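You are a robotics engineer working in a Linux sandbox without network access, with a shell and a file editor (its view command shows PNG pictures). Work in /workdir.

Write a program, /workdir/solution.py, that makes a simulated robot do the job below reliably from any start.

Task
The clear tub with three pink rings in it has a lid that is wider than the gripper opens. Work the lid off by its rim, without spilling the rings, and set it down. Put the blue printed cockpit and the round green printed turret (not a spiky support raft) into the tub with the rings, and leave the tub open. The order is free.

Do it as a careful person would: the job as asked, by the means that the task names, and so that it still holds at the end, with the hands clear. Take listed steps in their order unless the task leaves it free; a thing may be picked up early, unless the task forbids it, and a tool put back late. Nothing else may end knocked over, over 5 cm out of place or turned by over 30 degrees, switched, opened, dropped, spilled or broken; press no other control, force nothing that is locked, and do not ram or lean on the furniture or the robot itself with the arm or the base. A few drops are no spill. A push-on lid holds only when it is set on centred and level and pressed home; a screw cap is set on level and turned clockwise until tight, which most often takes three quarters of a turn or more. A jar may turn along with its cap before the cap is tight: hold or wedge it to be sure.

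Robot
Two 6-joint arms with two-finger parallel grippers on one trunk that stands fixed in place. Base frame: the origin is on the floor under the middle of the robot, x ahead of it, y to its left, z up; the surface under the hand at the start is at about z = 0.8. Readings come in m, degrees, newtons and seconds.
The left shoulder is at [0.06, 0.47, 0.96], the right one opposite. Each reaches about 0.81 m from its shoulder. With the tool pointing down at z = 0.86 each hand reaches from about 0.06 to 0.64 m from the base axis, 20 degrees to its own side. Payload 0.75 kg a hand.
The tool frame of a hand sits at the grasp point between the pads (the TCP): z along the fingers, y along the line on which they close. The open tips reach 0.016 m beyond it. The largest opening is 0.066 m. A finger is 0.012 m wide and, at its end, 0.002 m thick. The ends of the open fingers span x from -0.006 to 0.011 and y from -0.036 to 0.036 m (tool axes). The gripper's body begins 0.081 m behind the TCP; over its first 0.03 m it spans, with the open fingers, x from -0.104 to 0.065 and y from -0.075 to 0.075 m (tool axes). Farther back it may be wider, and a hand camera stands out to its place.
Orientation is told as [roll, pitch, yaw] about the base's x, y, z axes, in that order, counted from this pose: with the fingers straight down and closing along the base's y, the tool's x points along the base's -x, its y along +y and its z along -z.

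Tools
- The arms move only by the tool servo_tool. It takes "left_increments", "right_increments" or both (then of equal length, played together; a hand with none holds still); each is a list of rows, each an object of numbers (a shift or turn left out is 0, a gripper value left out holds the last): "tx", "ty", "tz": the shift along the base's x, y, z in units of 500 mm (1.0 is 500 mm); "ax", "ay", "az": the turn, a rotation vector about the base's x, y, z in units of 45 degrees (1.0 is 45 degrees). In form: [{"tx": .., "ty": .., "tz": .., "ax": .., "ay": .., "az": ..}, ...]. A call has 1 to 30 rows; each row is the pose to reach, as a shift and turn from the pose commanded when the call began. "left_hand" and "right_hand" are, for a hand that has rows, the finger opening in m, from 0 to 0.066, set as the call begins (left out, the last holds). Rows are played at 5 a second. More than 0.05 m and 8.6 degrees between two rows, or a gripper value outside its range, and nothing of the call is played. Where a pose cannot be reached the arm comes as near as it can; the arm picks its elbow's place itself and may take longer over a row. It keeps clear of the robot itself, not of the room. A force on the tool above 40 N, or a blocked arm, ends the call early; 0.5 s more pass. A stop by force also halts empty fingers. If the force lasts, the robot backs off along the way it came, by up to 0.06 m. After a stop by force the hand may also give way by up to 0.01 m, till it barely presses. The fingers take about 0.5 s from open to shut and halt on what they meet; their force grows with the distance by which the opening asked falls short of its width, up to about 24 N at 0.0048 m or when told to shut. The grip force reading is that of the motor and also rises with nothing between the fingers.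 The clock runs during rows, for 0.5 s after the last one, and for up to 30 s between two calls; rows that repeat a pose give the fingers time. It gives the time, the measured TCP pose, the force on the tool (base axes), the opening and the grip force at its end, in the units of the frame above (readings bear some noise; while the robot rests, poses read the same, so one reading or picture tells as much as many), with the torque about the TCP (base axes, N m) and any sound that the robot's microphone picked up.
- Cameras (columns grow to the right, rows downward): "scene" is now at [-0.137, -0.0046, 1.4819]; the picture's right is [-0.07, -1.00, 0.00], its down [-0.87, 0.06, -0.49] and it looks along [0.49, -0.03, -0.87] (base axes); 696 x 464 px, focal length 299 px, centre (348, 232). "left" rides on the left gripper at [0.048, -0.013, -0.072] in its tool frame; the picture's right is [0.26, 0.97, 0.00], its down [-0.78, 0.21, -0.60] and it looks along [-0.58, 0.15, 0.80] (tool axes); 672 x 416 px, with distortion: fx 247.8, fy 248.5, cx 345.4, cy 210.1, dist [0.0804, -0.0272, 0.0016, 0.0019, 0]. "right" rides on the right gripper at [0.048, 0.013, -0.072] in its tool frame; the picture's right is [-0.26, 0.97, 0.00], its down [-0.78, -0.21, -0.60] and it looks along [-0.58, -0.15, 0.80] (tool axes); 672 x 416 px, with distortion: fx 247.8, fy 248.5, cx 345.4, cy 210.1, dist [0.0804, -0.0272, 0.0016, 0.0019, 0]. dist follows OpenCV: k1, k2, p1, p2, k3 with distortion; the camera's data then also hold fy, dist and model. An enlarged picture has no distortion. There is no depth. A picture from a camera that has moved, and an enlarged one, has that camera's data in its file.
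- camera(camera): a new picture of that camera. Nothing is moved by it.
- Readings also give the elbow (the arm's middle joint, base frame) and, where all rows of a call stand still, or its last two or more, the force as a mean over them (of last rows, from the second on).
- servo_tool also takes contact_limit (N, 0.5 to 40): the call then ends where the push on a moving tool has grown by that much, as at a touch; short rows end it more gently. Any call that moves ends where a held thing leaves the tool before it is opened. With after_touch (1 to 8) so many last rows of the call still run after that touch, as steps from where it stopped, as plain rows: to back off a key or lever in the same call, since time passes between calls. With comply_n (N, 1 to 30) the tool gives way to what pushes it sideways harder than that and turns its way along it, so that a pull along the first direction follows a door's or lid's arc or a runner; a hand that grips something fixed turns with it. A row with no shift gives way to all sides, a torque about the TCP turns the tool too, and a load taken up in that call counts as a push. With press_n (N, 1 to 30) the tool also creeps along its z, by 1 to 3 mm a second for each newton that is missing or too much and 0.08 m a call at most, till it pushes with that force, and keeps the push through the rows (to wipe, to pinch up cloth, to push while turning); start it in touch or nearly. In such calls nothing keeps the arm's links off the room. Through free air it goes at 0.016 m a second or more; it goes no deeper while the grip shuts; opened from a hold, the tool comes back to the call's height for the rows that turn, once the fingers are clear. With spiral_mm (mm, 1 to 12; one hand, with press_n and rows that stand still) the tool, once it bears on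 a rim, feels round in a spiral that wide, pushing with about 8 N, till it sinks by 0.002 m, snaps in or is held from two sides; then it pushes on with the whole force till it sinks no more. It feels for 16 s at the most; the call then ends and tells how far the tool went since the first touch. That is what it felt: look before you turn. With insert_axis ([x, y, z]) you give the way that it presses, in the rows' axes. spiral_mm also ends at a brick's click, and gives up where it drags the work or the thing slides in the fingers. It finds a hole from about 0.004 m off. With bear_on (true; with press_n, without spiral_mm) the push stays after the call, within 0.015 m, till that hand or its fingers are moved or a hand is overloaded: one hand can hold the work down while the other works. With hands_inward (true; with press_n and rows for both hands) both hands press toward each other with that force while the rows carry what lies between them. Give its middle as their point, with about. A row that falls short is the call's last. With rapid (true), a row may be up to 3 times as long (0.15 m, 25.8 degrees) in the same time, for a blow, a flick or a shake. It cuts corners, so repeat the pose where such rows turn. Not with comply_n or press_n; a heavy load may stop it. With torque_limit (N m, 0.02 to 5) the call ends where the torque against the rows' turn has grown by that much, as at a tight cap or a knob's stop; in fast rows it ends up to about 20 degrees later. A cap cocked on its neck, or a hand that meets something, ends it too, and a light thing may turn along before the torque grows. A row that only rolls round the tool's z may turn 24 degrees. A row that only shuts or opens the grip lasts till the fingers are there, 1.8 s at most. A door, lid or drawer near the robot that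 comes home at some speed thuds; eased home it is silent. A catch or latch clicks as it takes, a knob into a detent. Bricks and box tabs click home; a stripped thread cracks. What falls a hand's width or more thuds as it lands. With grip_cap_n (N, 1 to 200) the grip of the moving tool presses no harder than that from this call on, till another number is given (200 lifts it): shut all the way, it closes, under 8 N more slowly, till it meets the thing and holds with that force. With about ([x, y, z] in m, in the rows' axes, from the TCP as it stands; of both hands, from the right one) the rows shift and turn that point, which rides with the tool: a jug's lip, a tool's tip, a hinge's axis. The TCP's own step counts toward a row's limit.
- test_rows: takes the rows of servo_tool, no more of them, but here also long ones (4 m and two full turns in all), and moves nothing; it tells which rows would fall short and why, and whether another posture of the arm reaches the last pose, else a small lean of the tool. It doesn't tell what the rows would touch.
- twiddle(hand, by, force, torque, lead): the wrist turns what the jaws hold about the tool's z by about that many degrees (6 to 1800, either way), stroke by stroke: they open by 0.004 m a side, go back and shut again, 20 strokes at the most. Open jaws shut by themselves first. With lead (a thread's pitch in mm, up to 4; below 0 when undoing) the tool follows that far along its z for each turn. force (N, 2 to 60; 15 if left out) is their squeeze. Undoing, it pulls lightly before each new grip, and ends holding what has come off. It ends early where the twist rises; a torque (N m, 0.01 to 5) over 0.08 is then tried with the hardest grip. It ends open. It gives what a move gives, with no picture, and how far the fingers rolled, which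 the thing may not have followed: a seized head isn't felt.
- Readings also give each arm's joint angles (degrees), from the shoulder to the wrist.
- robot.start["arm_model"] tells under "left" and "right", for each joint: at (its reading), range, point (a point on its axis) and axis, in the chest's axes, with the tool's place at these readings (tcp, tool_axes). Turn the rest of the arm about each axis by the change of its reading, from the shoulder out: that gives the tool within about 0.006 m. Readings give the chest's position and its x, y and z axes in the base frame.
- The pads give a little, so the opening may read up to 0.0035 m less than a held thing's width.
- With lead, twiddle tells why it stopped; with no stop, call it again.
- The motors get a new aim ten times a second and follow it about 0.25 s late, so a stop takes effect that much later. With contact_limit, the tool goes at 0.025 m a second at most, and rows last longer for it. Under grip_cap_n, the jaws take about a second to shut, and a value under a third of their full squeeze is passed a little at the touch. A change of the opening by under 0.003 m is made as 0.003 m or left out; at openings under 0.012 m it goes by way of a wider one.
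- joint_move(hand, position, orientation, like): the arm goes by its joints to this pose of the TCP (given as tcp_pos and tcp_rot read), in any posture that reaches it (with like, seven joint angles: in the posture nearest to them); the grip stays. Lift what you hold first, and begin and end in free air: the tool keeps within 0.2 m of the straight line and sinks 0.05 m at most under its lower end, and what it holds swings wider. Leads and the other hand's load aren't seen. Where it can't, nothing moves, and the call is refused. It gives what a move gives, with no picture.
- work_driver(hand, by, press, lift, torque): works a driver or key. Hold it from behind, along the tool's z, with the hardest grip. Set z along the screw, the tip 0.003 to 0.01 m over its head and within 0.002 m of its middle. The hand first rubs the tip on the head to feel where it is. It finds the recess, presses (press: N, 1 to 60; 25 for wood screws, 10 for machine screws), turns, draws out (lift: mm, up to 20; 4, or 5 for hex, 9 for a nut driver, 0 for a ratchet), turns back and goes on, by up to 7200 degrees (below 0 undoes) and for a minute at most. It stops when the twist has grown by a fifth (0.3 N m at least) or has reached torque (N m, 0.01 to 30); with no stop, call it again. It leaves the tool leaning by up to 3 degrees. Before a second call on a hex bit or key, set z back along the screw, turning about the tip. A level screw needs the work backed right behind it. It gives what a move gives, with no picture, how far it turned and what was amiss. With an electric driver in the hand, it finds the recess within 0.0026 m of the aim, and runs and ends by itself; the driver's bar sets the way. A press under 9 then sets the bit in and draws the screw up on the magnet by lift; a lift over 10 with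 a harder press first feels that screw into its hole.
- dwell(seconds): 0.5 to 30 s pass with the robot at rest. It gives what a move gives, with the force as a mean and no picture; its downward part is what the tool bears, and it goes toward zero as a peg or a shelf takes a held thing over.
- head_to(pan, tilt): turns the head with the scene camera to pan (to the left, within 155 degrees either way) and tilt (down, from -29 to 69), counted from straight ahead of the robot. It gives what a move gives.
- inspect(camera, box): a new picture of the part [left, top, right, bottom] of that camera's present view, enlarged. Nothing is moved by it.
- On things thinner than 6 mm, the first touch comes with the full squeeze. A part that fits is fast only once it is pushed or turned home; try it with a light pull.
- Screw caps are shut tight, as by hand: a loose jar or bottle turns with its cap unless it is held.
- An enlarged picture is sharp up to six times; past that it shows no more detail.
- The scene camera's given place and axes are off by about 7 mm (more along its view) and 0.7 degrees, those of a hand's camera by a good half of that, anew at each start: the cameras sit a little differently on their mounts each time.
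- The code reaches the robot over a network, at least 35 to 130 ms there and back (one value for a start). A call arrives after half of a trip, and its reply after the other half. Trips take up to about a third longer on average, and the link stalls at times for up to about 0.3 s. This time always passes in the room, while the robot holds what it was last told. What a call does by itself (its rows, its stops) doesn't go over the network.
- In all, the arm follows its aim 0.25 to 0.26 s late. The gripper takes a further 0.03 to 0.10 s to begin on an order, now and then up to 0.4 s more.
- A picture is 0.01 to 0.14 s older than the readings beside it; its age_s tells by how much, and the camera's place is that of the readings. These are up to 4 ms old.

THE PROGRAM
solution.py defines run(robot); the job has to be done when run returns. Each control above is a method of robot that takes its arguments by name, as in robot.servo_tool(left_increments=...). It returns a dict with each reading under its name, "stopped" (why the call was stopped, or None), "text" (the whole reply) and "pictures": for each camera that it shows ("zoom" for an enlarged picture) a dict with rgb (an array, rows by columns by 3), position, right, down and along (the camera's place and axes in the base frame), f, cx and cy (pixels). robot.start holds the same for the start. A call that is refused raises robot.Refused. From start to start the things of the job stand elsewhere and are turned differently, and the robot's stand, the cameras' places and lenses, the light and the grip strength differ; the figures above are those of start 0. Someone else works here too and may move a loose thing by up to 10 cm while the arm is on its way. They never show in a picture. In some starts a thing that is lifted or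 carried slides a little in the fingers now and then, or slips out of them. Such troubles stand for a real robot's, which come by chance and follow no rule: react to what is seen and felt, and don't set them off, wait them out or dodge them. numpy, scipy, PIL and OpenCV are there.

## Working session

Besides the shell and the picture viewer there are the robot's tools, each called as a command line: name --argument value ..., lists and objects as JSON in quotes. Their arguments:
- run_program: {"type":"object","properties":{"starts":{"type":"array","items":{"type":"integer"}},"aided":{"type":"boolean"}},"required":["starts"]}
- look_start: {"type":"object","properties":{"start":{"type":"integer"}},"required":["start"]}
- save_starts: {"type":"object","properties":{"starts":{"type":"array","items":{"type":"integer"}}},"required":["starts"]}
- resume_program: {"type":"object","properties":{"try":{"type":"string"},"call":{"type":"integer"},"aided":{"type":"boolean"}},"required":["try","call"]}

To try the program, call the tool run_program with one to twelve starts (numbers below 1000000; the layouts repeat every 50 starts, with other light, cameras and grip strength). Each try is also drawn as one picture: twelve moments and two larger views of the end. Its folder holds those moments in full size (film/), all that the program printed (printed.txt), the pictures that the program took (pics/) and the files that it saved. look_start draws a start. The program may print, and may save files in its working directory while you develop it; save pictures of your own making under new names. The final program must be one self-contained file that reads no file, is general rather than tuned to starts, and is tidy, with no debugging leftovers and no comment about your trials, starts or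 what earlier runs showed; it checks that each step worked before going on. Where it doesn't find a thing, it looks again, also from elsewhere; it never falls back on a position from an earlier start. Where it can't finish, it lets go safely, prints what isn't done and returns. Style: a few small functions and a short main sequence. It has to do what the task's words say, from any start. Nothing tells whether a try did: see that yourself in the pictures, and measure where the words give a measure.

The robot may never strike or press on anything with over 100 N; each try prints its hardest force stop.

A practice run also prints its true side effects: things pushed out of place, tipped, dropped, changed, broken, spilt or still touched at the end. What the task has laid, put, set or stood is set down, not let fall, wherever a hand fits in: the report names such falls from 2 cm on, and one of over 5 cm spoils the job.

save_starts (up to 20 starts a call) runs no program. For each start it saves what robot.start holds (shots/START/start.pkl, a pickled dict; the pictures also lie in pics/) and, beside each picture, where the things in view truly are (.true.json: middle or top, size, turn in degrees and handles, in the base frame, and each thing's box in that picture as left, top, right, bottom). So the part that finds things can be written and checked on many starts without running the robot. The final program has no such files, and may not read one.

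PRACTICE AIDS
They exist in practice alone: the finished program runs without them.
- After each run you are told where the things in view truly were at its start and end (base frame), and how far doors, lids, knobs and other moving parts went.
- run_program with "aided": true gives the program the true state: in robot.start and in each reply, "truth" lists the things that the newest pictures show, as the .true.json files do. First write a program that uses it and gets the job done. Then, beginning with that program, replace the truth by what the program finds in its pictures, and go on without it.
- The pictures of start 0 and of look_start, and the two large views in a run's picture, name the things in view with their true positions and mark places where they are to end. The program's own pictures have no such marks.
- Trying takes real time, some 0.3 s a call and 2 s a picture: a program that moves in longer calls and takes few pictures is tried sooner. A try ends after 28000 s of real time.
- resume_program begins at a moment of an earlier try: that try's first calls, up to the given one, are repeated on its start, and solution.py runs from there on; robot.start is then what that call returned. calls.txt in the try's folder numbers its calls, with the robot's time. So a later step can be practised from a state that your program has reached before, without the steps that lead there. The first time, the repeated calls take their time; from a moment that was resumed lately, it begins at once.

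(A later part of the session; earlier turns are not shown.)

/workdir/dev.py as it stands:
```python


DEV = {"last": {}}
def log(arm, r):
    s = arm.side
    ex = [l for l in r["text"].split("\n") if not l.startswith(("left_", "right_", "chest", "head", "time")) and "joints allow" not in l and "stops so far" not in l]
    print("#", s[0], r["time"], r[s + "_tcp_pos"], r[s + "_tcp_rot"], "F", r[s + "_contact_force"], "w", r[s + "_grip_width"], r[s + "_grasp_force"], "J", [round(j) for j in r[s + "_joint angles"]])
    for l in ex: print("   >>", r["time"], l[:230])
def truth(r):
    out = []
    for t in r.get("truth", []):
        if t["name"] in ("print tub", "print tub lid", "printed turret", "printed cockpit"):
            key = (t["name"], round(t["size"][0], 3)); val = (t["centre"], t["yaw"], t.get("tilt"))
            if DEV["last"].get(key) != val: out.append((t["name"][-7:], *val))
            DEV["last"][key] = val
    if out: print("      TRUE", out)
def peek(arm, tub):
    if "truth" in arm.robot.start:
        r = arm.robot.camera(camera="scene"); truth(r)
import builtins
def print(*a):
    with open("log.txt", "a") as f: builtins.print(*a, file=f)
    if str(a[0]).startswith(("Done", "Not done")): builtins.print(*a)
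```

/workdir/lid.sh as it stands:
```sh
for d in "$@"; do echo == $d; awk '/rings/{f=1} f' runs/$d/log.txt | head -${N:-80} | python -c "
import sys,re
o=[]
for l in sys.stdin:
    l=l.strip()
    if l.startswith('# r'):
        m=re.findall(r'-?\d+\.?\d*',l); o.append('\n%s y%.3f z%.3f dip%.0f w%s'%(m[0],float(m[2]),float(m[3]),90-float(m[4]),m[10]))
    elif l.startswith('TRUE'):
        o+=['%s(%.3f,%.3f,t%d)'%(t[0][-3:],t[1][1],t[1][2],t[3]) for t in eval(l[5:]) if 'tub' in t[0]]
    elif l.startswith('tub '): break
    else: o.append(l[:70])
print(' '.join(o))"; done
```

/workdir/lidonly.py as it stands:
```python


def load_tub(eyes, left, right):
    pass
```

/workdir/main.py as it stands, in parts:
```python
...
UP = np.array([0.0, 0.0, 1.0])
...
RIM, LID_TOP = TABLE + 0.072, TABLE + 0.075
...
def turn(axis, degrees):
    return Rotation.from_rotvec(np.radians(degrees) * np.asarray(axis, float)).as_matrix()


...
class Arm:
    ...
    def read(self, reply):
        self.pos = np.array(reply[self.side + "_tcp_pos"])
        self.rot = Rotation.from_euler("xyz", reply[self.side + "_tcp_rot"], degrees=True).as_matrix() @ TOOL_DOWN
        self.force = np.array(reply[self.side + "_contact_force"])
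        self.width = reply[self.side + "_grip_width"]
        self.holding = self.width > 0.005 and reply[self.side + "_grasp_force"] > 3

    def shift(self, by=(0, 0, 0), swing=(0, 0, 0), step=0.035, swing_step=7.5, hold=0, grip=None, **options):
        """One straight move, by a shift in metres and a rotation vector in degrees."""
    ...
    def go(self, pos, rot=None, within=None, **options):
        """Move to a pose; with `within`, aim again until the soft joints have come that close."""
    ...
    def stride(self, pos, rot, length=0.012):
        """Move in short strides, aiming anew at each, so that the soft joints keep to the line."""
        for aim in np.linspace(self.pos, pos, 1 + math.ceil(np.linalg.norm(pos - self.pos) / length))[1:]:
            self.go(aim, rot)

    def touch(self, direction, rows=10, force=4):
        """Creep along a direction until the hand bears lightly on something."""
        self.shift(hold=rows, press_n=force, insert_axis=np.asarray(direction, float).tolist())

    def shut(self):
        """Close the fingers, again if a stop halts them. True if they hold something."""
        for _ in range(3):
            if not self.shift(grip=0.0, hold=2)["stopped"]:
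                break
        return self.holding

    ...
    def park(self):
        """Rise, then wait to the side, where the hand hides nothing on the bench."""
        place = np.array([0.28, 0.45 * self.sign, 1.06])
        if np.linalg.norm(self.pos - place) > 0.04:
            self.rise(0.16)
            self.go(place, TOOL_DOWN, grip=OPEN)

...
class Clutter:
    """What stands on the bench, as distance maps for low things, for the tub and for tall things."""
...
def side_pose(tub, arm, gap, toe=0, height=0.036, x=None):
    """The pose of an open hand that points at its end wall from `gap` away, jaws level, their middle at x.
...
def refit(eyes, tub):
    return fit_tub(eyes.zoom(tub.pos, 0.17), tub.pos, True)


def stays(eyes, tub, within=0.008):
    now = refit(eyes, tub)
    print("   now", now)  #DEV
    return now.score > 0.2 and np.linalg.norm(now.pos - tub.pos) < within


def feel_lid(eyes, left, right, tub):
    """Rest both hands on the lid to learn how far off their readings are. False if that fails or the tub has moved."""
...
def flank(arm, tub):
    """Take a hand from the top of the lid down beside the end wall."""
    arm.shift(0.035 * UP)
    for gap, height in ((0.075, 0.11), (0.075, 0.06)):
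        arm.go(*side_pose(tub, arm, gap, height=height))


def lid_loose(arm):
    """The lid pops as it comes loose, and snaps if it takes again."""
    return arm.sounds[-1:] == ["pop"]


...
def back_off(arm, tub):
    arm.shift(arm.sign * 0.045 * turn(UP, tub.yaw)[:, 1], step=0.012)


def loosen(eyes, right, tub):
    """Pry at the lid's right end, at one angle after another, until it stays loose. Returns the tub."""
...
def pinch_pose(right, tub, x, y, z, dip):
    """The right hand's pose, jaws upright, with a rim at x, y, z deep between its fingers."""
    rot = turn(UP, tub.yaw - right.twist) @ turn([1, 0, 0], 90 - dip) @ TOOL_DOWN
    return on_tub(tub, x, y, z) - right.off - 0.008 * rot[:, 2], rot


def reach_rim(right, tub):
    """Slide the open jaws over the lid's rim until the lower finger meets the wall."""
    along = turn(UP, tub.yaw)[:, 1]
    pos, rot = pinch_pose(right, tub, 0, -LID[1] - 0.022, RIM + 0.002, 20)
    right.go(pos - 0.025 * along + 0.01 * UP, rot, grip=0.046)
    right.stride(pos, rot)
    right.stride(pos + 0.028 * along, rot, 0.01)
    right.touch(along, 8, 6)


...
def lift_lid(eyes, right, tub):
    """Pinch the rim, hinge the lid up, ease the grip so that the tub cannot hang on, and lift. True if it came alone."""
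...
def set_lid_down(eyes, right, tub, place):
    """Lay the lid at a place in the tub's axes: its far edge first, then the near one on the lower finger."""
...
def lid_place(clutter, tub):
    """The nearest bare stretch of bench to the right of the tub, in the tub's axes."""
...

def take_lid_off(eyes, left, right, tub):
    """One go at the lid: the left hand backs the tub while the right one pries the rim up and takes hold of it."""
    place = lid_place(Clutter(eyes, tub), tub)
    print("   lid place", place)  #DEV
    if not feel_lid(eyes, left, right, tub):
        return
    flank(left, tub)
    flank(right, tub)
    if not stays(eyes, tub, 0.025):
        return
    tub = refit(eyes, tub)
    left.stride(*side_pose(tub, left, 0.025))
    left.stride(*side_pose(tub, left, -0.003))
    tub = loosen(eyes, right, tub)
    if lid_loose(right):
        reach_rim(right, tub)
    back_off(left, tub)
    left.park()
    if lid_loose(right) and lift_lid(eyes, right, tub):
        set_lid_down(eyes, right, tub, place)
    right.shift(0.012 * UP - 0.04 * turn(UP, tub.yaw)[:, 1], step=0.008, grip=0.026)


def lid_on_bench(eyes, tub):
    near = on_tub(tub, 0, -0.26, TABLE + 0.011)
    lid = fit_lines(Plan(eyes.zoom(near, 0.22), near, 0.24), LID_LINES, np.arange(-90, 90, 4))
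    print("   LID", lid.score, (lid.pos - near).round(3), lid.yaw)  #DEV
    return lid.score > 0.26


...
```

run_program --starts '[160,153,208]' --aided true

```text
start 160: the program ran to its end; ended at 167 s after 164 calls; force stops 0; side effects: none; picture: runs/036_start160/film.png
truly, at the start (base frame, m): print tub middle [0.43, -0.2, 0.836], turned -90.0 degrees; printed cockpit middle [0.336, 0.071, 0.812], turned -162.0 degrees; printed turret middle [0.557, -0.052, 0.814], turned -82.0 degrees; printed collar middle [0.394, -0.149, 0.825], turned -91.0 degrees; print tub lid middle [0.43, -0.2, 0.87], turned -90.0 degrees; printed collar middle [0.393, -0.201, 0.825], turned -91.0 degrees; printed collar middle [0.393, -0.253, 0.825], turned -91.0 degrees; support raft middle [0.585, 0.105, 0.81], turned -110.0 degrees; turret print middle [0.69, 0.032, 0.921], turned -90.0 degrees; cockpit print middle [0.69, -0.03, 0.918], turned -90.0 degrees; loaded build plate middle [0.69, 0.0, 0.856], turned -90.0 degrees
truly, at the end (base frame, m): print tub middle [0.431, -0.196, 0.836], turned -88.0 degrees; printed cockpit middle [0.336, 0.071, 0.812], turned -162.0 degrees; printed turret middle [0.557, -0.052, 0.814], turned -82.0 degrees; print tub lid middle [0.437, -0.438, 0.805], turned -88.0 degrees; printed collar middle [0.395, -0.249, 0.825], turned -89.0 degrees; printed collar middle [0.394, -0.198, 0.825], turned -89.0 degrees; support raft middle [0.585, -0.425, 0.812], turned -50.0 degrees; printed collar middle [0.394, -0.146, 0.825], turned -89.0 degrees; masking tape middle [0.59, -0.575, 0.809], turned -90.0 degrees
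truly, parts that move: kitchen scale tare button slides from 0 (shut) to 2 (open) mm: -0 at the start, -0 to -0 on the way, -0 at the end; stirrer knob turns from 0 (shut) to 180 (open) degrees: 0 at the start, 0 to 0 on the way, 0 at the end
Done: the lid is off and set down, and the cockpit and the turret are in the tub.

start 153: the program ran to its end; ended at 139 s after 132 calls; force stops 0; side effects: none; picture: runs/036_start153/film.png
truly, at the start (base frame, m): print tub middle [0.33, -0.1, 0.836], turned -90.0 degrees; printed cockpit middle [0.245, 0.162, 0.812], turned -73.0 degrees; printed turret middle [0.466, 0.134, 0.814], turned 128.0 degrees; print tub lid middle [0.33, -0.1, 0.87], turned -90.0 degrees; printed collar middle [0.293, -0.101, 0.825], turned -91.0 degrees; printed collar middle [0.294, -0.049, 0.825], turned -91.0 degrees; printed collar middle [0.293, -0.153, 0.825], turned -91.0 degrees; support raft middle [0.485, 0.205, 0.81], turned -110.0 degrees; cockpit print middle [0.59, 0.07, 0.918], turned -90.0 degrees; turret print middle [0.59, 0.132, 0.921], turned -90.0 degrees; loaded build plate middle [0.59, 0.1, 0.856], turned -90.0 degrees; plastic scraper middle [0.548, -0.06, 0.803], turned -15.0 degrees; printed hull middle [0.55, -0.23, 0.815], turned -90.0 degrees; support raft middle [0.485, -0.325, 0.812], turned -50.0 degrees; printed cockpit middle [0.57, 0.31, 0.814], turned -70.0 degrees
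truly, at the end (base frame, m): print tub middle [0.334, -0.112, 0.836], turned -91.0 degrees; printed cockpit middle [0.245, 0.162, 0.812], turned -73.0 degrees; printed turret middle [0.466, 0.134, 0.814], turned 128.0 degrees; print tub lid middle [0.34, -0.353, 0.805], turned -87.0 degrees; masking tape middle [0.49, -0.475, 0.809], turned -90.0 degrees; support raft middle [0.485, -0.325, 0.812], turned -50.0 degrees; sponge middle [0.51, -0.56, 0.816]; printed collar middle [0.295, -0.165, 0.825], turned -92.0 degrees; beaker middle [0.59, -0.4, 0.845], turned -90.0 degrees; steel parts tray middle [0.57, 0.35, 0.81], turned -88.0 degrees; printed collar middle [0.297, -0.113, 0.825], turned -92.0 degrees; support raft middle [0.485, 0.205, 0.81], turned -110.0 degrees; printed cockpit middle [0.57, 0.31, 0.814], turned -70.0 degrees; printed collar middle [0.52, 0.66, 0.813], turned -50.0 degrees; stirring bar middle [0.61, -0.53, 0.805], turned -70.0 degrees; printed hull middle [0.55, -0.23, 0.815], turned -90.0 degrees
truly, parts that move: kitchen scale tare button slides from 0 (shut) to 2 (open) mm: -0 at the start, -0 to -0 on the way, -0 at the end; stirrer knob turns from 0 (shut) to 180 (open) degrees: 0 at the start, 0 to 0 on the way, 0 at the end
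Done: the lid is off and set down, and the cockpit and the turret are in the tub.

start 208: the program ran to its end; ended at 228 s after 192 calls; force stops 0; side effects: none; picture: runs/036_start208/film.png
truly, at the start (base frame, m): print tub middle [0.38, -0.2, 0.836], turned -90.0 degrees; printed cockpit middle [0.352, 0.168, 0.812], turned -38.0 degrees; printed turret middle [0.562, 0.015, 0.814], turned -23.0 degrees; print tub lid middle [0.38, -0.2, 0.87], turned -90.0 degrees; printed collar middle [0.343, -0.253, 0.825], turned -91.0 degrees; printed collar middle [0.343, -0.201, 0.825], turned -91.0 degrees; printed collar middle [0.344, -0.149, 0.825], turned -91.0 degrees; printed hull middle [0.6, -0.33, 0.815], turned -90.0 degrees; support raft middle [0.535, -0.425, 0.812], turned -50.0 degrees; plastic scraper middle [0.598, -0.16, 0.803], turned -15.0 degrees; support raft middle [0.535, 0.105, 0.81], turned -110.0 degrees; cockpit print middle [0.64, -0.03, 0.918], turned -90.0 degrees; turret print middle [0.64, 0.032, 0.921], turned -90.0 degrees; sanding block middle [0.704, -0.22, 0.815], turned -90.0 degrees; beaker middle [0.64, -0.5, 0.845], turned -90.0 degrees; loaded build plate middle [0.64, 0.0, 0.856], turned -90.0 degrees
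truly, at the end (base frame, m): print tub middle [0.369, -0.247, 0.836], turned -94.0 degrees; printed cockpit middle [0.352, 0.168, 0.812], turned -38.0 degrees; printed turret middle [0.562, 0.015, 0.814], turned -23.0 degrees; print tub lid middle [0.292, -0.4, 0.845], turned -96.0 degrees; printed collar middle [0.329, -0.299, 0.825], turned -94.0 degrees; printed collar middle [0.333, -0.246, 0.825], turned -94.0 degrees; support raft middle [0.535, -0.425, 0.812], turned -50.0 degrees; printed collar middle [0.337, -0.195, 0.825], turned -94.0 degrees; masking tape middle [0.54, -0.575, 0.809], turned -90.0 degrees; sponge middle [0.56, -0.66, 0.816]; beaker middle [0.64, -0.5, 0.845], turned -90.0 degrees; printed collar middle [0.57, 0.56, 0.813], turned -50.0 degrees; printed hull middle [0.6, -0.33, 0.815], turned -90.0 degrees
truly, parts that move: kitchen scale tare button slides from 0 (shut) to 2 (open) mm: -0 at the start, -0 to -0 on the way, -0 at the end
Not done: both parts are in the open tub, but I do not see the lid lying flat on the bench
```

```bash
cd /workdir && ./lid.sh $(ls runs | grep ^036)
```

```text
== 036_start153
rings [-0.002  0.008] 
99.8 y-0.234 z0.952 dip-4 w0.01 lid(-0.119,0.954,t6) 
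101.1 y-0.259 z0.949 dip-4 w0.01 lid(-0.144,0.951,t6) 
102.4 y-0.284 z0.950 dip-4 w0.01 lid(-0.169,0.951,t7) 
103.7 y-0.309 z0.949 dip-4 w0.01 lid(-0.193,0.950,t7) 
105.1 y-0.333 z0.954 dip-4 w0.01 lid(-0.218,0.955,t6) 
107.6 y-0.334 z0.954 dip-4 w0.0159 
109.0 y-0.334 z0.955 dip-4 w0.0098 MY DROOP 
110.0 y-0.357 z0.953 dip-4 w0.0098 lid(-0.245,0.911,t22) 
111.3 y-0.383 z0.952 dip-4 w0.0098 tub(-0.101,0.836,t0) lid(-0.270,0.912,t21) 
112.7 y-0.408 z0.951 dip-4 w0.0098 tub(-0.112,0.836,t0) lid(-0.295,0.912,t21) 
114.0 y-0.398 z0.950 dip-4 w0.0098 lid(-0.285,0.911,t21) 
115.9 y-0.392 z0.905 dip11 w0.0101 lid(-0.274,0.887,t8) 
117.9 y-0.391 z0.953 dip-3 w0.0101 lid(-0.271,0.958,t7) DRAGGED [-0.001 -0.011] 
119.7 y-0.442 z0.954 dip-4 w0.01 lid(-0.322,0.953,t6) 
121.0 y-0.468 z0.952 dip-4 w0.01 lid(-0.348,0.950,t6) 
122.2 y-0.470 z0.951 dip-4 w0.01 lid(-0.350,0.950,t6) 
124.3 y-0.467 z0.886 dip14 w0.0098 lid(-0.353,0.849,t18) 
125.8 y-0.468 z0.869 dip24 w0.01 lid(-0.353,0.835,t14) 
127.0 y-0.468 z0.868 dip24 w0.02 
128.2 y-0.468 z0.850 dip32 w0.02 lid(-0.353,0.805,t0) 
129.5 y-0.467 z0.835 dip38 w0.02 
131.3 y-0.504 z0.846 dip38 w0.026 
133.3 y-0.507 z0.966 dip38 w0.026 
135.3 y-0.451 z1.062 dip90 w0.066
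== 036_start160
rings [-0.004  0.004] 
128.6 y-0.326 z0.945 dip-4 w0.0101 lid(-0.221,0.952,t5) 
129.8 y-0.351 z0.945 dip-4 w0.0101 lid(-0.247,0.952,t5) 
131.8 y-0.352 z0.945 dip-4 w0.0161 
133.1 y-0.352 z0.945 dip-4 w0.0099 MY DROOP 
134.1 y-0.375 z0.945 dip-4 w0.0099 lid(-0.273,0.909,t21) 
135.2 y-0.366 z0.945 dip-4 w0.0099 lid(-0.264,0.909,t21) 
137.1 y-0.361 z0.896 dip11 w0.0101 lid(-0.254,0.883,t6) 
138.9 y-0.360 z0.945 dip-3 w0.0099 lid(-0.254,0.920,t15) DRAGGED [-0.002  0.006] 
140.3 y-0.393 z0.952 dip-4 w0.0099 lid(-0.286,0.928,t14) 
141.7 y-0.420 z0.944 dip-4 w0.0099 lid(-0.313,0.920,t14) 
143.0 y-0.445 z0.945 dip-4 w0.0099 lid(-0.338,0.921,t14) 
144.2 y-0.472 z0.945 dip-4 w0.0099 lid(-0.365,0.921,t14) 
145.5 y-0.494 z0.944 dip-4 w0.0099 lid(-0.387,0.921,t14) 
146.8 y-0.520 z0.945 dip-4 w0.0099 lid(-0.413,0.920,t14) 
148.0 y-0.545 z0.945 dip-4 w0.0099 lid(-0.438,0.921,t14) 
149.1 y-0.546 z0.945 dip-4 w0.0099 lid(-0.439,0.921,t14) 
151.1 y-0.540 z0.877 dip14 w0.0099 lid(-0.437,0.840,t19) 
152.6 y-0.543 z0.860 dip24 w0.0099 lid(-0.437,0.831,t13) 
153.8 y-0.543 z0.860 dip24 w0.02 
154.9 y-0.543 z0.843 dip32 w0.02 lid(-0.438,0.805,t0) 
156.1 y-0.543 z0.828 dip38 w0.02 
157.9 y-0.581 z0.850 dip39 w0.026 
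159.7 y-0.582 z0.952 dip38 w0.026 
160.4 y-0.581 z0.971 dip39 w0.026 
162.4 y-0.450 z1.079 dip91 w0.066
== 036_start208
rings [-0.003  0.008] 
105.8 y-0.318 z0.967 dip-4 w0.016 
107.2 y-0.318 z0.968 dip-4 w0.0099 MY DROOP 
108.2 y-0.341 z0.961 dip-4 w0.0099 tub(-0.217,0.836,t0) lid(-0.212,0.909,t22) 
109.4 y-0.331 z0.962 dip-4 w0.0099 lid(-0.202,0.907,t24) 
111.3 y-0.328 z0.913 dip11 w0.0099 lid(-0.197,0.882,t8) 
113.2 y-0.326 z0.962 dip-3 w0.0099 lid(-0.190,0.959,t7) DRAGGED [-0.001 -0.016] 
115.7 y-0.382 z0.967 dip-4 w0.0 >> 115.7 stopped in row 4 (right hand): the held thing left the tool;  lid(-0.229,0.877,t4) 
117.6 y-0.420 z0.976 dip-4 w0.026 
120.8 y-0.451 z1.060 dip90 w0.0659
```

```bash
cd /workdir && grep -E "^   tub |LID" runs/036_start208/log.txt | sed -E 's/np.float[0-9]+//g; s/array//g; s/ +/ /g' | cut -c1-220; python - <<'E'
s=open('main.py').read()
old=s[s.index('def take_lid_off('):s.index('def lid_on_bench(')]
new='''def pry_lid(eyes, left, right, tub):
    """The left hand backs the tub while the right one pries the rim up and gets its jaws over it.

    Returns the tub as it then stands, or None if the hands could not be set to it.
    """
    if not feel_lid(eyes, left, right, tub):
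        return None
    flank(left, tub)
    flank(right, tub)
    if not stays(eyes, tub, 0.025):
        return None
    tub = refit(eyes, tub)
    left.stride(*side_pose(tub, left, 0.025))
    left.stride(*side_pose(tub, left, -0.003))
    tub = loosen(eyes, right, tub)
    if lid_loose(right):
        reach_rim(right, tub)
        right.touch(turn(UP, tub.yaw)[:, 1], 8, 6)
    back_off(left, tub)
    left.park()
    return tub


def take_lid_off(eyes, left, right, tub):
    """One go at the lid. If it lies loose on the tub already, it is taken by sight."""
    place = lid_place(Clutter(eyes, tub), tub)
    print("   lid place", place)  #DEV
    if lid_loose(right):
        right.go(*pinch_pose(right, tub, 0, -0.16, RIM + 0.1, 20))
        reach_rim(right, tub)
    else:
        tub = pry_lid(eyes, left, right, tub)
    if tub is not None and lid_loose(right):
        if lift_lid(eyes, right, tub):
            set_lid_down(eyes, right, tub, place)
        right.shift(0.012 * UP - 0.04 * turn(UP, tub.yaw)[:, 1], step=0.008, grip=0.026)


'''
s=s.replace(old,new)
s=s.replace('''    """Slide the open jaws over the lid's rim until the lower finger meets the wall."""''','''    """Slide the open jaws over the lid's rim."""''')
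s=s.replace('''    right.stride(pos + 0.028 * along, rot, 0.01)
    right.touch(along, 8, 6)
''','''    right.stride(pos + 0.03 * along, rot, 0.01)
''')
open('main.py','w').write(s)
E
cat > droop.py <<'E'


_move = move_lid
def move_lid(right, tub, poses):
    DEV["n"] = DEV.get("n", 0) + 1
    if DEV["n"] == (5 if tub.pos[0] > 0.4 else 3 if tub.pos[0] > 0.36 else 4):
        right.shift(0.02 * turn(UP, tub.yaw - 90)[:, 0], grip=0.05, hold=4)
        right.shut()
        print("   MY DROP")
    return _move(right, tub, poses)
E
cat main.py dev.py lidonly.py droop.py > solution.py; python -c "import solution"; sed -i "s/    elif l.startswith('tub '): break/    elif l.startswith('tub '): o.append('\\\\n TUB '+' '.join(re.findall(r'score=np.float32.(0.\\\\d\\\\d)',l)))/" lid.sh; cat lid.sh
```

```text
 tub Tub(pos=([ 0.398, -0.199, 0.874]), yaw=(0.0), score=(0.36310762), covered=True) Tub(pos=([ 0.396, -0.198, 0.874]), yaw=(0.0), score=(0.27516764), covered=False)
 tub Tub(pos=([ 0.387, -0.231, 0.874]), yaw=(-2.0), score=(0.25092557), covered=True) Tub(pos=([ 0.392, -0.218, 0.874]), yaw=(-0.5), score=(0.20229818), covered=False)
 tub Tub(pos=([ 0.383, -0.246, 0.874]), yaw=(-2.5), score=(0.15482976), covered=True) Tub(pos=([ 0.385, -0.247, 0.874]), yaw=(-3.0), score=(0.23095474), covered=False)
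 LID 0.13471483 [-0.019 0.102 0. ] 81.0
for d in "$@"; do echo == $d; awk '/rings/{f=1} f' runs/$d/log.txt | head -${N:-80} | python -c "
import sys,re
o=[]
for l in sys.stdin:
    l=l.strip()
    if l.startswith('# r'):
        m=re.findall(r'-?\d+\.?\d*',l); o.append('\n%s y%.3f z%.3f dip%.0f w%s'%(m[0],float(m[2]),float(m[3]),90-float(m[4]),m[10]))
    elif l.startswith('TRUE'):
        o+=['%s(%.3f,%.3f,t%d)'%(t[0][-3:],t[1][1],t[1][2],t[3]) for t in eval(l[5:]) if 'tub' in t[0]]
    elif l.startswith('tub '): o.append('\n TUB '+' '.join(re.findall(r'score=np.float32.(0.\d\d)',l)))
    else: o.append(l[:70])
print(' '.join(o))"; done
```

run_program --starts '[160,153,208]' --aided true

```text
start 160: the program ran to its end; ended at 144 s after 141 calls; force stops 0; side effects: none; picture: runs/037_start160/film.png
truly, at the start (base frame, m): print tub middle [0.43, -0.2, 0.836], turned -90.0 degrees; printed cockpit middle [0.336, 0.071, 0.812], turned -162.0 degrees; printed turret middle [0.557, -0.052, 0.814], turned -82.0 degrees; printed collar middle [0.394, -0.149, 0.825], turned -91.0 degrees; print tub lid middle [0.43, -0.2, 0.87], turned -90.0 degrees; printed collar middle [0.393, -0.201, 0.825], turned -91.0 degrees; printed collar middle [0.393, -0.253, 0.825], turned -91.0 degrees; support raft middle [0.585, 0.105, 0.81], turned -110.0 degrees; turret print middle [0.69, 0.032, 0.921], turned -90.0 degrees; cockpit print middle [0.69, -0.03, 0.918], turned -90.0 degrees; loaded build plate middle [0.69, 0.0, 0.856], turned -90.0 degrees
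truly, at the end (base frame, m): print tub middle [0.432, -0.201, 0.836], turned -89.0 degrees; printed cockpit middle [0.336, 0.071, 0.812], turned -162.0 degrees; printed turret middle [0.557, -0.052, 0.814], turned -82.0 degrees; print tub lid middle [0.433, -0.451, 0.805], turned -90.0 degrees; printed collar middle [0.395, -0.255, 0.825], turned -90.0 degrees; printed collar middle [0.395, -0.202, 0.825], turned -90.0 degrees; support raft middle [0.585, -0.425, 0.812], turned -50.0 degrees; printed collar middle [0.396, -0.151, 0.825], turned -90.0 degrees; masking tape middle [0.59, -0.575, 0.809], turned -90.0 degrees
truly, parts that move: kitchen scale tare button slides from 0 (shut) to 2 (open) mm: -0 at the start, -0 to -0 on the way, -0 at the end; stirrer knob turns from 0 (shut) to 180 (open) degrees: 0 at the start, 0 to 0 on the way, 0 at the end
Done: the lid is off and set down, and the cockpit and the turret are in the tub.

start 153: the program ran to its end; ended at 141 s after 134 calls; force stops 0; side effects: none; picture: runs/037_start153/film.png
truly, at the start (base frame, m): print tub middle [0.33, -0.1, 0.836], turned -90.0 degrees; printed cockpit middle [0.245, 0.162, 0.812], turned -73.0 degrees; printed turret middle [0.466, 0.134, 0.814], turned 128.0 degrees; print tub lid middle [0.33, -0.1, 0.87], turned -90.0 degrees; printed collar middle [0.293, -0.101, 0.825], turned -91.0 degrees; printed collar middle [0.294, -0.049, 0.825], turned -91.0 degrees; printed collar middle [0.293, -0.153, 0.825], turned -91.0 degrees; support raft middle [0.485, 0.205, 0.81], turned -110.0 degrees; cockpit print middle [0.59, 0.07, 0.918], turned -90.0 degrees; turret print middle [0.59, 0.132, 0.921], turned -90.0 degrees; loaded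 build plate middle [0.59, 0.1, 0.856], turned -90.0 degrees; plastic scraper middle [0.548, -0.06, 0.803], turned -15.0 degrees; printed hull middle [0.55, -0.23, 0.815], turned -90.0 degrees; support raft middle [0.485, -0.325, 0.812], turned -50.0 degrees; printed cockpit middle [0.57, 0.31, 0.814], turned -70.0 degrees
truly, at the end (base frame, m): print tub middle [0.337, -0.097, 0.836], turned -87.0 degrees; printed cockpit middle [0.245, 0.162, 0.812], turned -73.0 degrees; printed turret middle [0.466, 0.134, 0.814], turned 128.0 degrees; print tub lid middle [0.339, -0.344, 0.805], turned -84.0 degrees; masking tape middle [0.49, -0.475, 0.809], turned -90.0 degrees; support raft middle [0.485, -0.325, 0.812], turned -50.0 degrees; sponge middle [0.51, -0.56, 0.816]; beaker middle [0.59, -0.4, 0.845], turned -90.0 degrees; printed collar middle [0.302, -0.152, 0.825], turned -88.0 degrees; steel parts tray middle [0.57, 0.35, 0.81], turned -88.0 degrees; support raft middle [0.485, 0.205, 0.81], turned -110.0 degrees; printed collar middle [0.52, 0.66, 0.813], turned -50.0 degrees; printed cockpit middle [0.57, 0.31, 0.814], turned -70.0 degrees; stirring bar middle [0.61, -0.53, 0.805], turned -70.0 degrees; printed collar middle [0.3, -0.1, 0.825], turned -88.0 degrees; printed hull middle [0.55, -0.23, 0.815], turned -90.0 degrees
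truly, parts that move: kitchen scale tare button slides from 0 (shut) to 2 (open) mm: -0 at the start, -0 to -0 on the way, -0 at the end; stirrer knob turns from 0 (shut) to 180 (open) degrees: 0 at the start, 0 to 0 on the way, 0 at the end
Done: the lid is off and set down, and the cockpit and the turret are in the tub.

start 208: the program ran to its end; ended at 147 s after 136 calls; force stops 0; side effects: none; picture: runs/037_start208/film.png
truly, at the start (base frame, m): print tub middle [0.38, -0.2, 0.836], turned -90.0 degrees; printed cockpit middle [0.352, 0.168, 0.812], turned -38.0 degrees; printed turret middle [0.562, 0.015, 0.814], turned -23.0 degrees; print tub lid middle [0.38, -0.2, 0.87], turned -90.0 degrees; printed collar middle [0.343, -0.253, 0.825], turned -91.0 degrees; printed collar middle [0.343, -0.201, 0.825], turned -91.0 degrees; printed collar middle [0.344, -0.149, 0.825], turned -91.0 degrees; printed hull middle [0.6, -0.33, 0.815], turned -90.0 degrees; support raft middle [0.535, -0.425, 0.812], turned -50.0 degrees; plastic scraper middle [0.598, -0.16, 0.803], turned -15.0 degrees; support raft middle [0.535, 0.105, 0.81], turned -110.0 degrees; cockpit print middle [0.64, -0.03, 0.918], turned -90.0 degrees; turret print middle [0.64, 0.032, 0.921], turned -90.0 degrees; sanding block middle [0.704, -0.22, 0.815], turned -90.0 degrees; beaker middle [0.64, -0.5, 0.845], turned -90.0 degrees; loaded build plate middle [0.64, 0.0, 0.856], turned -90.0 degrees
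truly, at the end (base frame, m): print tub middle [0.383, -0.202, 0.836], turned -92.0 degrees; printed cockpit middle [0.352, 0.168, 0.812], turned -38.0 degrees; printed turret middle [0.562, 0.015, 0.814], turned -23.0 degrees; print tub lid middle [0.393, -0.441, 0.805], turned -91.0 degrees; printed collar middle [0.343, -0.253, 0.825], turned -93.0 degrees; support raft middle [0.535, -0.425, 0.812], turned -50.0 degrees; printed collar middle [0.347, -0.201, 0.825], turned -93.0 degrees; masking tape middle [0.54, -0.575, 0.809], turned -90.0 degrees; printed collar middle [0.349, -0.149, 0.825], turned -93.0 degrees; printed collar middle [0.57, 0.56, 0.813], turned -50.0 degrees; sponge middle [0.56, -0.66, 0.816]; beaker middle [0.64, -0.5, 0.845], turned -90.0 degrees; printed hull middle [0.6, -0.33, 0.815], turned -90.0 degrees
truly, parts that move: kitchen scale tare button slides from 0 (shut) to 2 (open) mm: -0 at the start, -0 to -0 on the way, -0 at the end; stirrer knob turns from 0 (shut) to 180 (open) degrees: 0 at the start, 0 to 0 on the way, 0 at the end
Done: the lid is off and set down, and the cockpit and the turret are in the tub.
```

```bash
cd /workdir && N=110 ./lid.sh $(ls runs | grep ^037) | grep -E "==|lid\(|TUB|MY|LID|rings|DRAG" | awk 'NR<200' | cut -c1-120
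```

```text
== 037_start153
rings [-0.003  0.01 ] 
99.7 y-0.231 z0.953 dip-4 w0.01 lid(-0.116,0.955,t6) 
101.1 y-0.258 z0.950 dip-4 w0.0099 lid(-0.144,0.946,t5) 
104.9 y-0.280 z0.950 dip-4 w0.0098 MY DROP 
105.7 y-0.282 z0.950 dip-4 w0.0098 lid(-0.171,0.910,t22) 
107.0 y-0.270 z0.949 dip-4 w0.0098 tub(-0.099,0.836,t0) lid(-0.159,0.908,t22) 
109.0 y-0.268 z0.906 dip11 w0.0102 tub(-0.097,0.836,t0) lid(-0.153,0.885,t10) 
110.9 y-0.266 z0.956 dip-3 w0.0101 tub(-0.097,0.836,t0) lid(-0.149,0.958,t6) DRAGGED [0.003 0.001] 
112.7 y-0.306 z0.952 dip-4 w0.0101 lid(-0.189,0.957,t8) 
114.1 y-0.330 z0.952 dip-4 w0.0101 lid(-0.213,0.957,t8) 
115.5 y-0.356 z0.952 dip-4 w0.0101 lid(-0.239,0.956,t7) 
116.9 y-0.381 z0.951 dip-4 w0.0101 lid(-0.264,0.955,t7) 
118.3 y-0.405 z0.952 dip-4 w0.0101 lid(-0.288,0.956,t8) 
119.8 y-0.431 z0.952 dip-4 w0.0101 lid(-0.314,0.955,t7) 
121.2 y-0.455 z0.951 dip-4 w0.0101 lid(-0.338,0.954,t7) 
122.5 y-0.456 z0.951 dip-4 w0.0101 lid(-0.338,0.954,t8) 
124.5 y-0.454 z0.888 dip14 w0.0101 lid(-0.341,0.857,t15) 
126.0 y-0.454 z0.868 dip24 w0.0107 lid(-0.342,0.835,t14) 
128.5 y-0.454 z0.849 dip32 w0.0207 lid(-0.343,0.820,t8) 
129.8 y-0.454 z0.835 dip38 w0.0207 lid(-0.344,0.812,t4) 
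135.7 y-0.451 z1.064 dip91 w0.0657 lid(-0.344,0.805,t0) 
 TUB 0.21 0.31 LID 0.3952833 [-0.007  0.015  0.   ] 6.0 Done: the lid is off and set down, and the cockpit and the turre
== 037_start160
rings [-0.003  0.006] 
104.5 y-0.329 z0.944 dip-4 w0.0101 lid(-0.225,0.951,t5) 
105.8 y-0.355 z0.945 dip-4 w0.0101 lid(-0.252,0.951,t5) 
107.2 y-0.381 z0.944 dip-4 w0.0101 lid(-0.277,0.950,t5) 
110.6 y-0.401 z0.944 dip-4 w0.0099 MY DROP 
111.4 y-0.405 z0.944 dip-4 w0.0099 lid(-0.303,0.911,t19) 
112.5 y-0.394 z0.943 dip-4 w0.0099 lid(-0.292,0.910,t19) 
114.3 y-0.390 z0.899 dip11 w0.0103 lid(-0.283,0.884,t7) 
115.9 y-0.387 z0.946 dip-3 w0.0101 lid(-0.280,0.953,t5) DRAGGED [ 0.    -0.001] 
117.4 y-0.429 z0.948 dip-4 w0.0101 lid(-0.323,0.957,t7) 
118.7 y-0.456 z0.945 dip-4 w0.0101 lid(-0.350,0.954,t6) 
120.0 y-0.480 z0.943 dip-4 w0.0101 lid(-0.374,0.953,t6) 
121.3 y-0.505 z0.945 dip-4 w0.0101 lid(-0.399,0.954,t6) 
122.6 y-0.530 z0.945 dip-4 w0.0101 lid(-0.424,0.954,t6) 
123.9 y-0.555 z0.944 dip-4 w0.0101 lid(-0.449,0.954,t7) 
125.0 y-0.555 z0.944 dip-4 w0.0101 lid(-0.449,0.953,t6) 
127.0 y-0.553 z0.877 dip14 w0.0101 lid(-0.449,0.850,t13) 
128.4 y-0.554 z0.863 dip24 w0.0106 lid(-0.451,0.832,t14) 
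130.8 y-0.554 z0.841 dip32 w0.0207 lid(-0.452,0.818,t7) 
132.0 y-0.554 z0.828 dip38 w0.0207 lid(-0.452,0.811,t3) 
138.5 y-0.452 z1.075 dip91 w0.0658 lid(-0.451,0.805,t0) 
 TUB 0.13 0.25 LID 0.40940845 [-0.001  0.012  0.   ] 0.0 Done: the lid is off and set down, and the cockpit and the turr
== 037_start208
rings [-0.003  0.011] 
104.3 y-0.341 z0.962 dip-4 w0.0101 lid(-0.209,0.947,t2) 
108.0 y-0.361 z0.961 dip-4 w0.0099 MY DROP 
108.8 y-0.366 z0.962 dip-4 w0.0099 tub(-0.200,0.836,t0) lid(-0.237,0.910,t22) 
110.4 y-0.391 z0.963 dip-4 w0.0099 tub(-0.202,0.836,t0) lid(-0.263,0.912,t22) 
111.7 y-0.380 z0.963 dip-4 w0.0099 lid(-0.251,0.911,t22) 
113.6 y-0.376 z0.914 dip11 w0.0103 lid(-0.245,0.885,t7) 
115.5 y-0.374 z0.962 dip-3 w0.0099 lid(-0.238,0.953,t4) DRAGGED [ 0.004 -0.002] 
117.2 y-0.417 z0.967 dip-4 w0.0099 lid(-0.280,0.960,t5) 
118.6 y-0.443 z0.962 dip-4 w0.0099 lid(-0.306,0.956,t6) 
120.2 y-0.468 z0.962 dip-4 w0.0099 lid(-0.332,0.956,t6) 
121.7 y-0.492 z0.963 dip-4 w0.0099 lid(-0.355,0.956,t6) 
123.4 y-0.518 z0.962 dip-4 w0.0099 lid(-0.381,0.955,t6) 
125.0 y-0.542 z0.963 dip-4 w0.0099 lid(-0.405,0.955,t6) 
126.5 y-0.567 z0.963 dip-4 w0.0099 lid(-0.430,0.956,t6) 
127.8 y-0.569 z0.962 dip-4 w0.0099 lid(-0.431,0.954,t6) 
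130.0 y-0.564 z0.895 dip14 w0.0099 lid(-0.436,0.853,t15) 
131.5 y-0.566 z0.878 dip24 w0.0099 lid(-0.441,0.834,t14) 
134.0 y-0.566 z0.861 dip32 w0.0199 lid(-0.441,0.805,t0) 
 TUB 0.19 0.28 LID 0.36927983 [0.022 0.017 0.   ] -0.5 Done: the lid is off and set down, and the cockpit and the turret
```

```bash
cd /workdir && cat > droop.py <<'E'


_move = move_lid
def move_lid(right, tub, poses):
    DEV["n"] = DEV.get("n", 0) + 1
    if DEV["n"] == (4 if tub.pos[0] > 0.4 else 2 if tub.pos[0] > 0.36 else 3):
        right.shift(swing=[-25, 0, 0], grip=0.03)
        right.shift([0.01, -0.04, 0], swing=[-15, 0, 0], rapid=True, step=0.1, swing_step=25, hold=3)
        right.shut()
        print("   MY DROP")
        peek(right, tub)
        return False
    return _move(right, tub, poses)
E
cat main.py dev.py lidonly.py droop.py > solution.py; python -c "import solution"
```

```text
(no output)
```

run_program --starts '[160,153,208]' --aided true

```text
start 160: the program ran to its end; ended at 146 s after 125 calls; force stops 0; side effects: none; picture: runs/038_start160/film.png
truly, at the start (base frame, m): print tub middle [0.43, -0.2, 0.836], turned -90.0 degrees; printed cockpit middle [0.336, 0.071, 0.812], turned -162.0 degrees; printed turret middle [0.557, -0.052, 0.814], turned -82.0 degrees; printed collar middle [0.394, -0.149, 0.825], turned -91.0 degrees; print tub lid middle [0.43, -0.2, 0.87], turned -90.0 degrees; printed collar middle [0.393, -0.201, 0.825], turned -91.0 degrees; printed collar middle [0.393, -0.253, 0.825], turned -91.0 degrees; support raft middle [0.585, 0.105, 0.81], turned -110.0 degrees; turret print middle [0.69, 0.032, 0.921], turned -90.0 degrees; cockpit print middle [0.69, -0.03, 0.918], turned -90.0 degrees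; loaded build plate middle [0.69, 0.0, 0.856], turned -90.0 degrees
truly, at the end (base frame, m): print tub middle [0.427, -0.198, 0.836], turned -88.0 degrees; printed cockpit middle [0.336, 0.071, 0.812], turned -162.0 degrees; printed turret middle [0.557, -0.052, 0.814], turned -82.0 degrees; print tub lid middle [0.429, -0.262, 0.871], turned -89.0 degrees; printed collar middle [0.392, -0.253, 0.825], turned -89.0 degrees; printed collar middle [0.391, -0.201, 0.825], turned -89.0 degrees; support raft middle [0.585, -0.425, 0.812], turned -50.0 degrees; printed collar middle [0.39, -0.148, 0.825], turned -89.0 degrees; masking tape middle [0.59, -0.575, 0.809], turned -90.0 degrees
truly, parts that move: kitchen scale tare button slides from 0 (shut) to 2 (open) mm: -0 at the start, -0 to -0 on the way, -0 at the end; stirrer knob turns from 0 (shut) to 180 (open) degrees: 0 at the start, 0 to 0 on the way, 0 at the end
Not done: both parts are in the open tub, but I do not see the lid lying flat on the bench

start 153: the program ran to its end; ended at 168 s after 158 calls; force stops 0; side effects: none; picture: runs/038_start153/film.png
truly, at the start (base frame, m): print tub middle [0.33, -0.1, 0.836], turned -90.0 degrees; printed cockpit middle [0.245, 0.162, 0.812], turned -73.0 degrees; printed turret middle [0.466, 0.134, 0.814], turned 128.0 degrees; print tub lid middle [0.33, -0.1, 0.87], turned -90.0 degrees; printed collar middle [0.293, -0.101, 0.825], turned -91.0 degrees; printed collar middle [0.294, -0.049, 0.825], turned -91.0 degrees; printed collar middle [0.293, -0.153, 0.825], turned -91.0 degrees; support raft middle [0.485, 0.205, 0.81], turned -110.0 degrees; cockpit print middle [0.59, 0.07, 0.918], turned -90.0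 degrees; turret print middle [0.59, 0.132, 0.921], turned -90.0 degrees; loaded build plate middle [0.59, 0.1, 0.856], turned -90.0 degrees; plastic scraper middle [0.548, -0.06, 0.803], turned -15.0 degrees; printed hull middle [0.55, -0.23, 0.815], turned -90.0 degrees; support raft middle [0.485, -0.325, 0.812], turned -50.0 degrees; printed cockpit middle [0.57, 0.31, 0.814], turned -70.0 degrees
truly, at the end (base frame, m): print tub middle [0.334, -0.098, 0.836], turned -90.0 degrees; printed cockpit middle [0.245, 0.162, 0.812], turned -73.0 degrees; printed turret middle [0.466, 0.134, 0.814], turned 128.0 degrees; print tub lid middle [0.331, -0.373, 0.805], turned -90.0 degrees; masking tape middle [0.49, -0.475, 0.809], turned -90.0 degrees; support raft middle [0.485, -0.325, 0.812], turned -50.0 degrees; sponge middle [0.51, -0.56, 0.816]; beaker middle [0.59, -0.4, 0.845], turned -90.0 degrees; printed collar middle [0.296, -0.151, 0.825], turned -91.0 degrees; steel parts tray middle [0.57, 0.35, 0.81], turned -88.0 degrees; support raft middle [0.485, 0.205, 0.81], turned -110.0 degrees; printed collar middle [0.52, 0.66, 0.813], turned -50.0 degrees; printed cockpit middle [0.57, 0.31, 0.814], turned -70.0 degrees; stirring bar middle [0.61, -0.53, 0.805], turned -70.0 degrees; printed hull middle [0.55, -0.23, 0.815], turned -90.0 degrees; printed collar middle [0.297, -0.098, 0.825], turned -91.0 degrees
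truly, parts that move: kitchen scale tare button slides from 0 (shut) to 2 (open) mm: -0 at the start, -0 to -0 on the way, -0 at the end; stirrer knob turns from 0 (shut) to 180 (open) degrees: 0 at the start, 0 to 0 on the way, 0 at the end
Done: the lid is off and set down, and the cockpit and the turret are in the tub.

start 208: the program ran to its end; ended at 193 s after 167 calls; force stops 0; side effects: none; picture: runs/038_start208/film.png
truly, at the start (base frame, m): print tub middle [0.38, -0.2, 0.836], turned -90.0 degrees; printed cockpit middle [0.352, 0.168, 0.812], turned -38.0 degrees; printed turret middle [0.562, 0.015, 0.814], turned -23.0 degrees; print tub lid middle [0.38, -0.2, 0.87], turned -90.0 degrees; printed collar middle [0.343, -0.253, 0.825], turned -91.0 degrees; printed collar middle [0.343, -0.201, 0.825], turned -91.0 degrees; printed collar middle [0.344, -0.149, 0.825], turned -91.0 degrees; printed hull middle [0.6, -0.33, 0.815], turned -90.0 degrees; support raft middle [0.535, -0.425, 0.812], turned -50.0 degrees; plastic scraper middle [0.598, -0.16, 0.803], turned -15.0 degrees; support raft middle [0.535, 0.105, 0.81], turned -110.0 degrees; cockpit print middle [0.64, -0.03, 0.918], turned -90.0 degrees; turret print middle [0.64, 0.032, 0.921], turned -90.0 degrees; sanding block middle [0.704, -0.22, 0.815], turned -90.0 degrees; beaker middle [0.64, -0.5, 0.845], turned -90.0 degrees; loaded build plate middle [0.64, 0.0, 0.856], turned -90.0 degrees
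truly, at the end (base frame, m): print tub middle [0.376, -0.156, 0.836], turned -88.0 degrees; printed cockpit middle [0.352, 0.168, 0.812], turned -38.0 degrees; printed turret middle [0.562, 0.015, 0.814], turned -23.0 degrees; print tub lid middle [0.392, -0.368, 0.805], turned -91.0 degrees; printed collar middle [0.34, -0.209, 0.825], turned -89.0 degrees; support raft middle [0.535, -0.425, 0.812], turned -50.0 degrees; masking tape middle [0.54, -0.575, 0.809], turned -90.0 degrees; printed collar middle [0.339, -0.157, 0.825], turned -87.0 degrees; printed collar middle [0.57, 0.56, 0.813], turned -50.0 degrees; sponge middle [0.56, -0.66, 0.816]; beaker middle [0.64, -0.5, 0.845], turned -90.0 degrees; printed hull middle [0.6, -0.33, 0.815], turned -90.0 degrees; printed collar middle [0.339, -0.105, 0.825], turned -90.0 degrees
truly, parts that move: kitchen scale tare button slides from 0 (shut) to 2 (open) mm: -0 at the start, -0 to -0 on the way, -0 at the end; stirrer knob turns from 0 (shut) to 180 (open) degrees: 0 at the start, 0 to 0 on the way, 0 at the end
Done: the lid is off and set down, and the cockpit and the turret are in the tub.
```

```bash
cd /workdir && N=130 ./lid.sh $(ls runs | grep ^038) | grep -E "==|tub\(|TUB|MY|LID|rings|DRAG|>>" | cut -c1-140
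```

```text
== 038_start153
rings [-0.003  0.009] 
104.7 y-0.274 z0.942 dip36 w0.0 MY DROP lid(-0.131,0.873,t3) 
 TUB 0.35 0.29 lid place (np.float64(-5.551115123125783e-17), np.float64(-0.245)) 
132.8 y-0.229 z0.959 dip-4 w0.009 lid(-0.118,0.958,t4) rings [-0.002  0.009] 
 TUB 0.22 0.29 LID 0.4097679 [ 0.001 -0.013  0.   ] 0.5 Done: the lid is off and set down, and the cockpit and the turret are 
== 038_start160
rings [-0.004  0.007] 
136.9 y-0.394 z0.933 dip35 w0.0 MY DROP lid(-0.262,0.871,t4) 
 TUB 0.24 0.25 LID 0.20945652 [0.065 0.148 0.   ] -91.5 Not done: both parts are in the open tub, but I do not see the lid lyi
== 038_start208
rings [-0.004  0.012] 
107.4 y-0.357 z0.958 dip35 w0.0 MY DROP lid(-0.191,0.873,t2) 
 TUB 0.31 0.23 lid place (np.float64(-5.551115123125783e-17), np.float64(-0.245)) 
137.3 y-0.450 z1.067 dip89 w0.0659 tub(-0.176,0.836,t0) lid(-0.170,0.873,t2) 
 TUB 0.33 0.21 lid place (np.float64(-5.551115123125783e-17), np.float64(-0.245)) 
158.6 y-0.272 z0.954 dip10 w0.0099 tub(-0.156,0.836,t0) lid(-0.143,0.917,t9) 
160.3 y-0.273 z0.972 dip-4 w0.0099 lid(-0.139,0.967,t6) rings [-0.004  0.007] 
181.6 y-0.520 z0.875 dip24 w0.0 >> 181.6 stopped in row 4 (right hand): the held thing left the tool;  lid(-0.368,0.805,t0) 
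 TUB 0.17 0.25 LID 0.30017826 [0.005 0.045 0.   ] -0.5 Done: the lid is off and set down, and the cockpit and the turret are 
```

```bash
cd /workdir && python - <<'E'
import glob,re,numpy as np
rows=[]
for f in sorted(glob.glob('runs/0[23][0-9]_*/log.txt')):
    if int(f[5:8])<27: continue
    for l in open(f):
        if l.startswith('   tub Tub'):
            P=[np.array(eval(p)) for p in re.findall(r'array\((\[.*?\])\)',l)]; S=[float(s) for s in re.findall(r'score=np.float32\(([\d.]+)',l)]
            if len(P)==2: rows.append((f[5:-8],S[0],S[1],*(P[0]-P[1])[:2]))
op=[r for r in rows if r[1]<=min(r[2]+0.04,0.31)]
print(len(rows),len(op))
for r in op:
    if r[1]>0.17 and abs(r[4])>0.018: print(r[0],np.round(r[1:],3))
E
```

```text
359 301
027_start115 [ 0.175  0.315 -0.047  0.021]
031_start201 [ 0.171  0.286 -0.046  0.021]
033_start153 [0.226 0.194 0.012 0.075]
038_start160 [ 0.246  0.254  0.005 -0.065]
```

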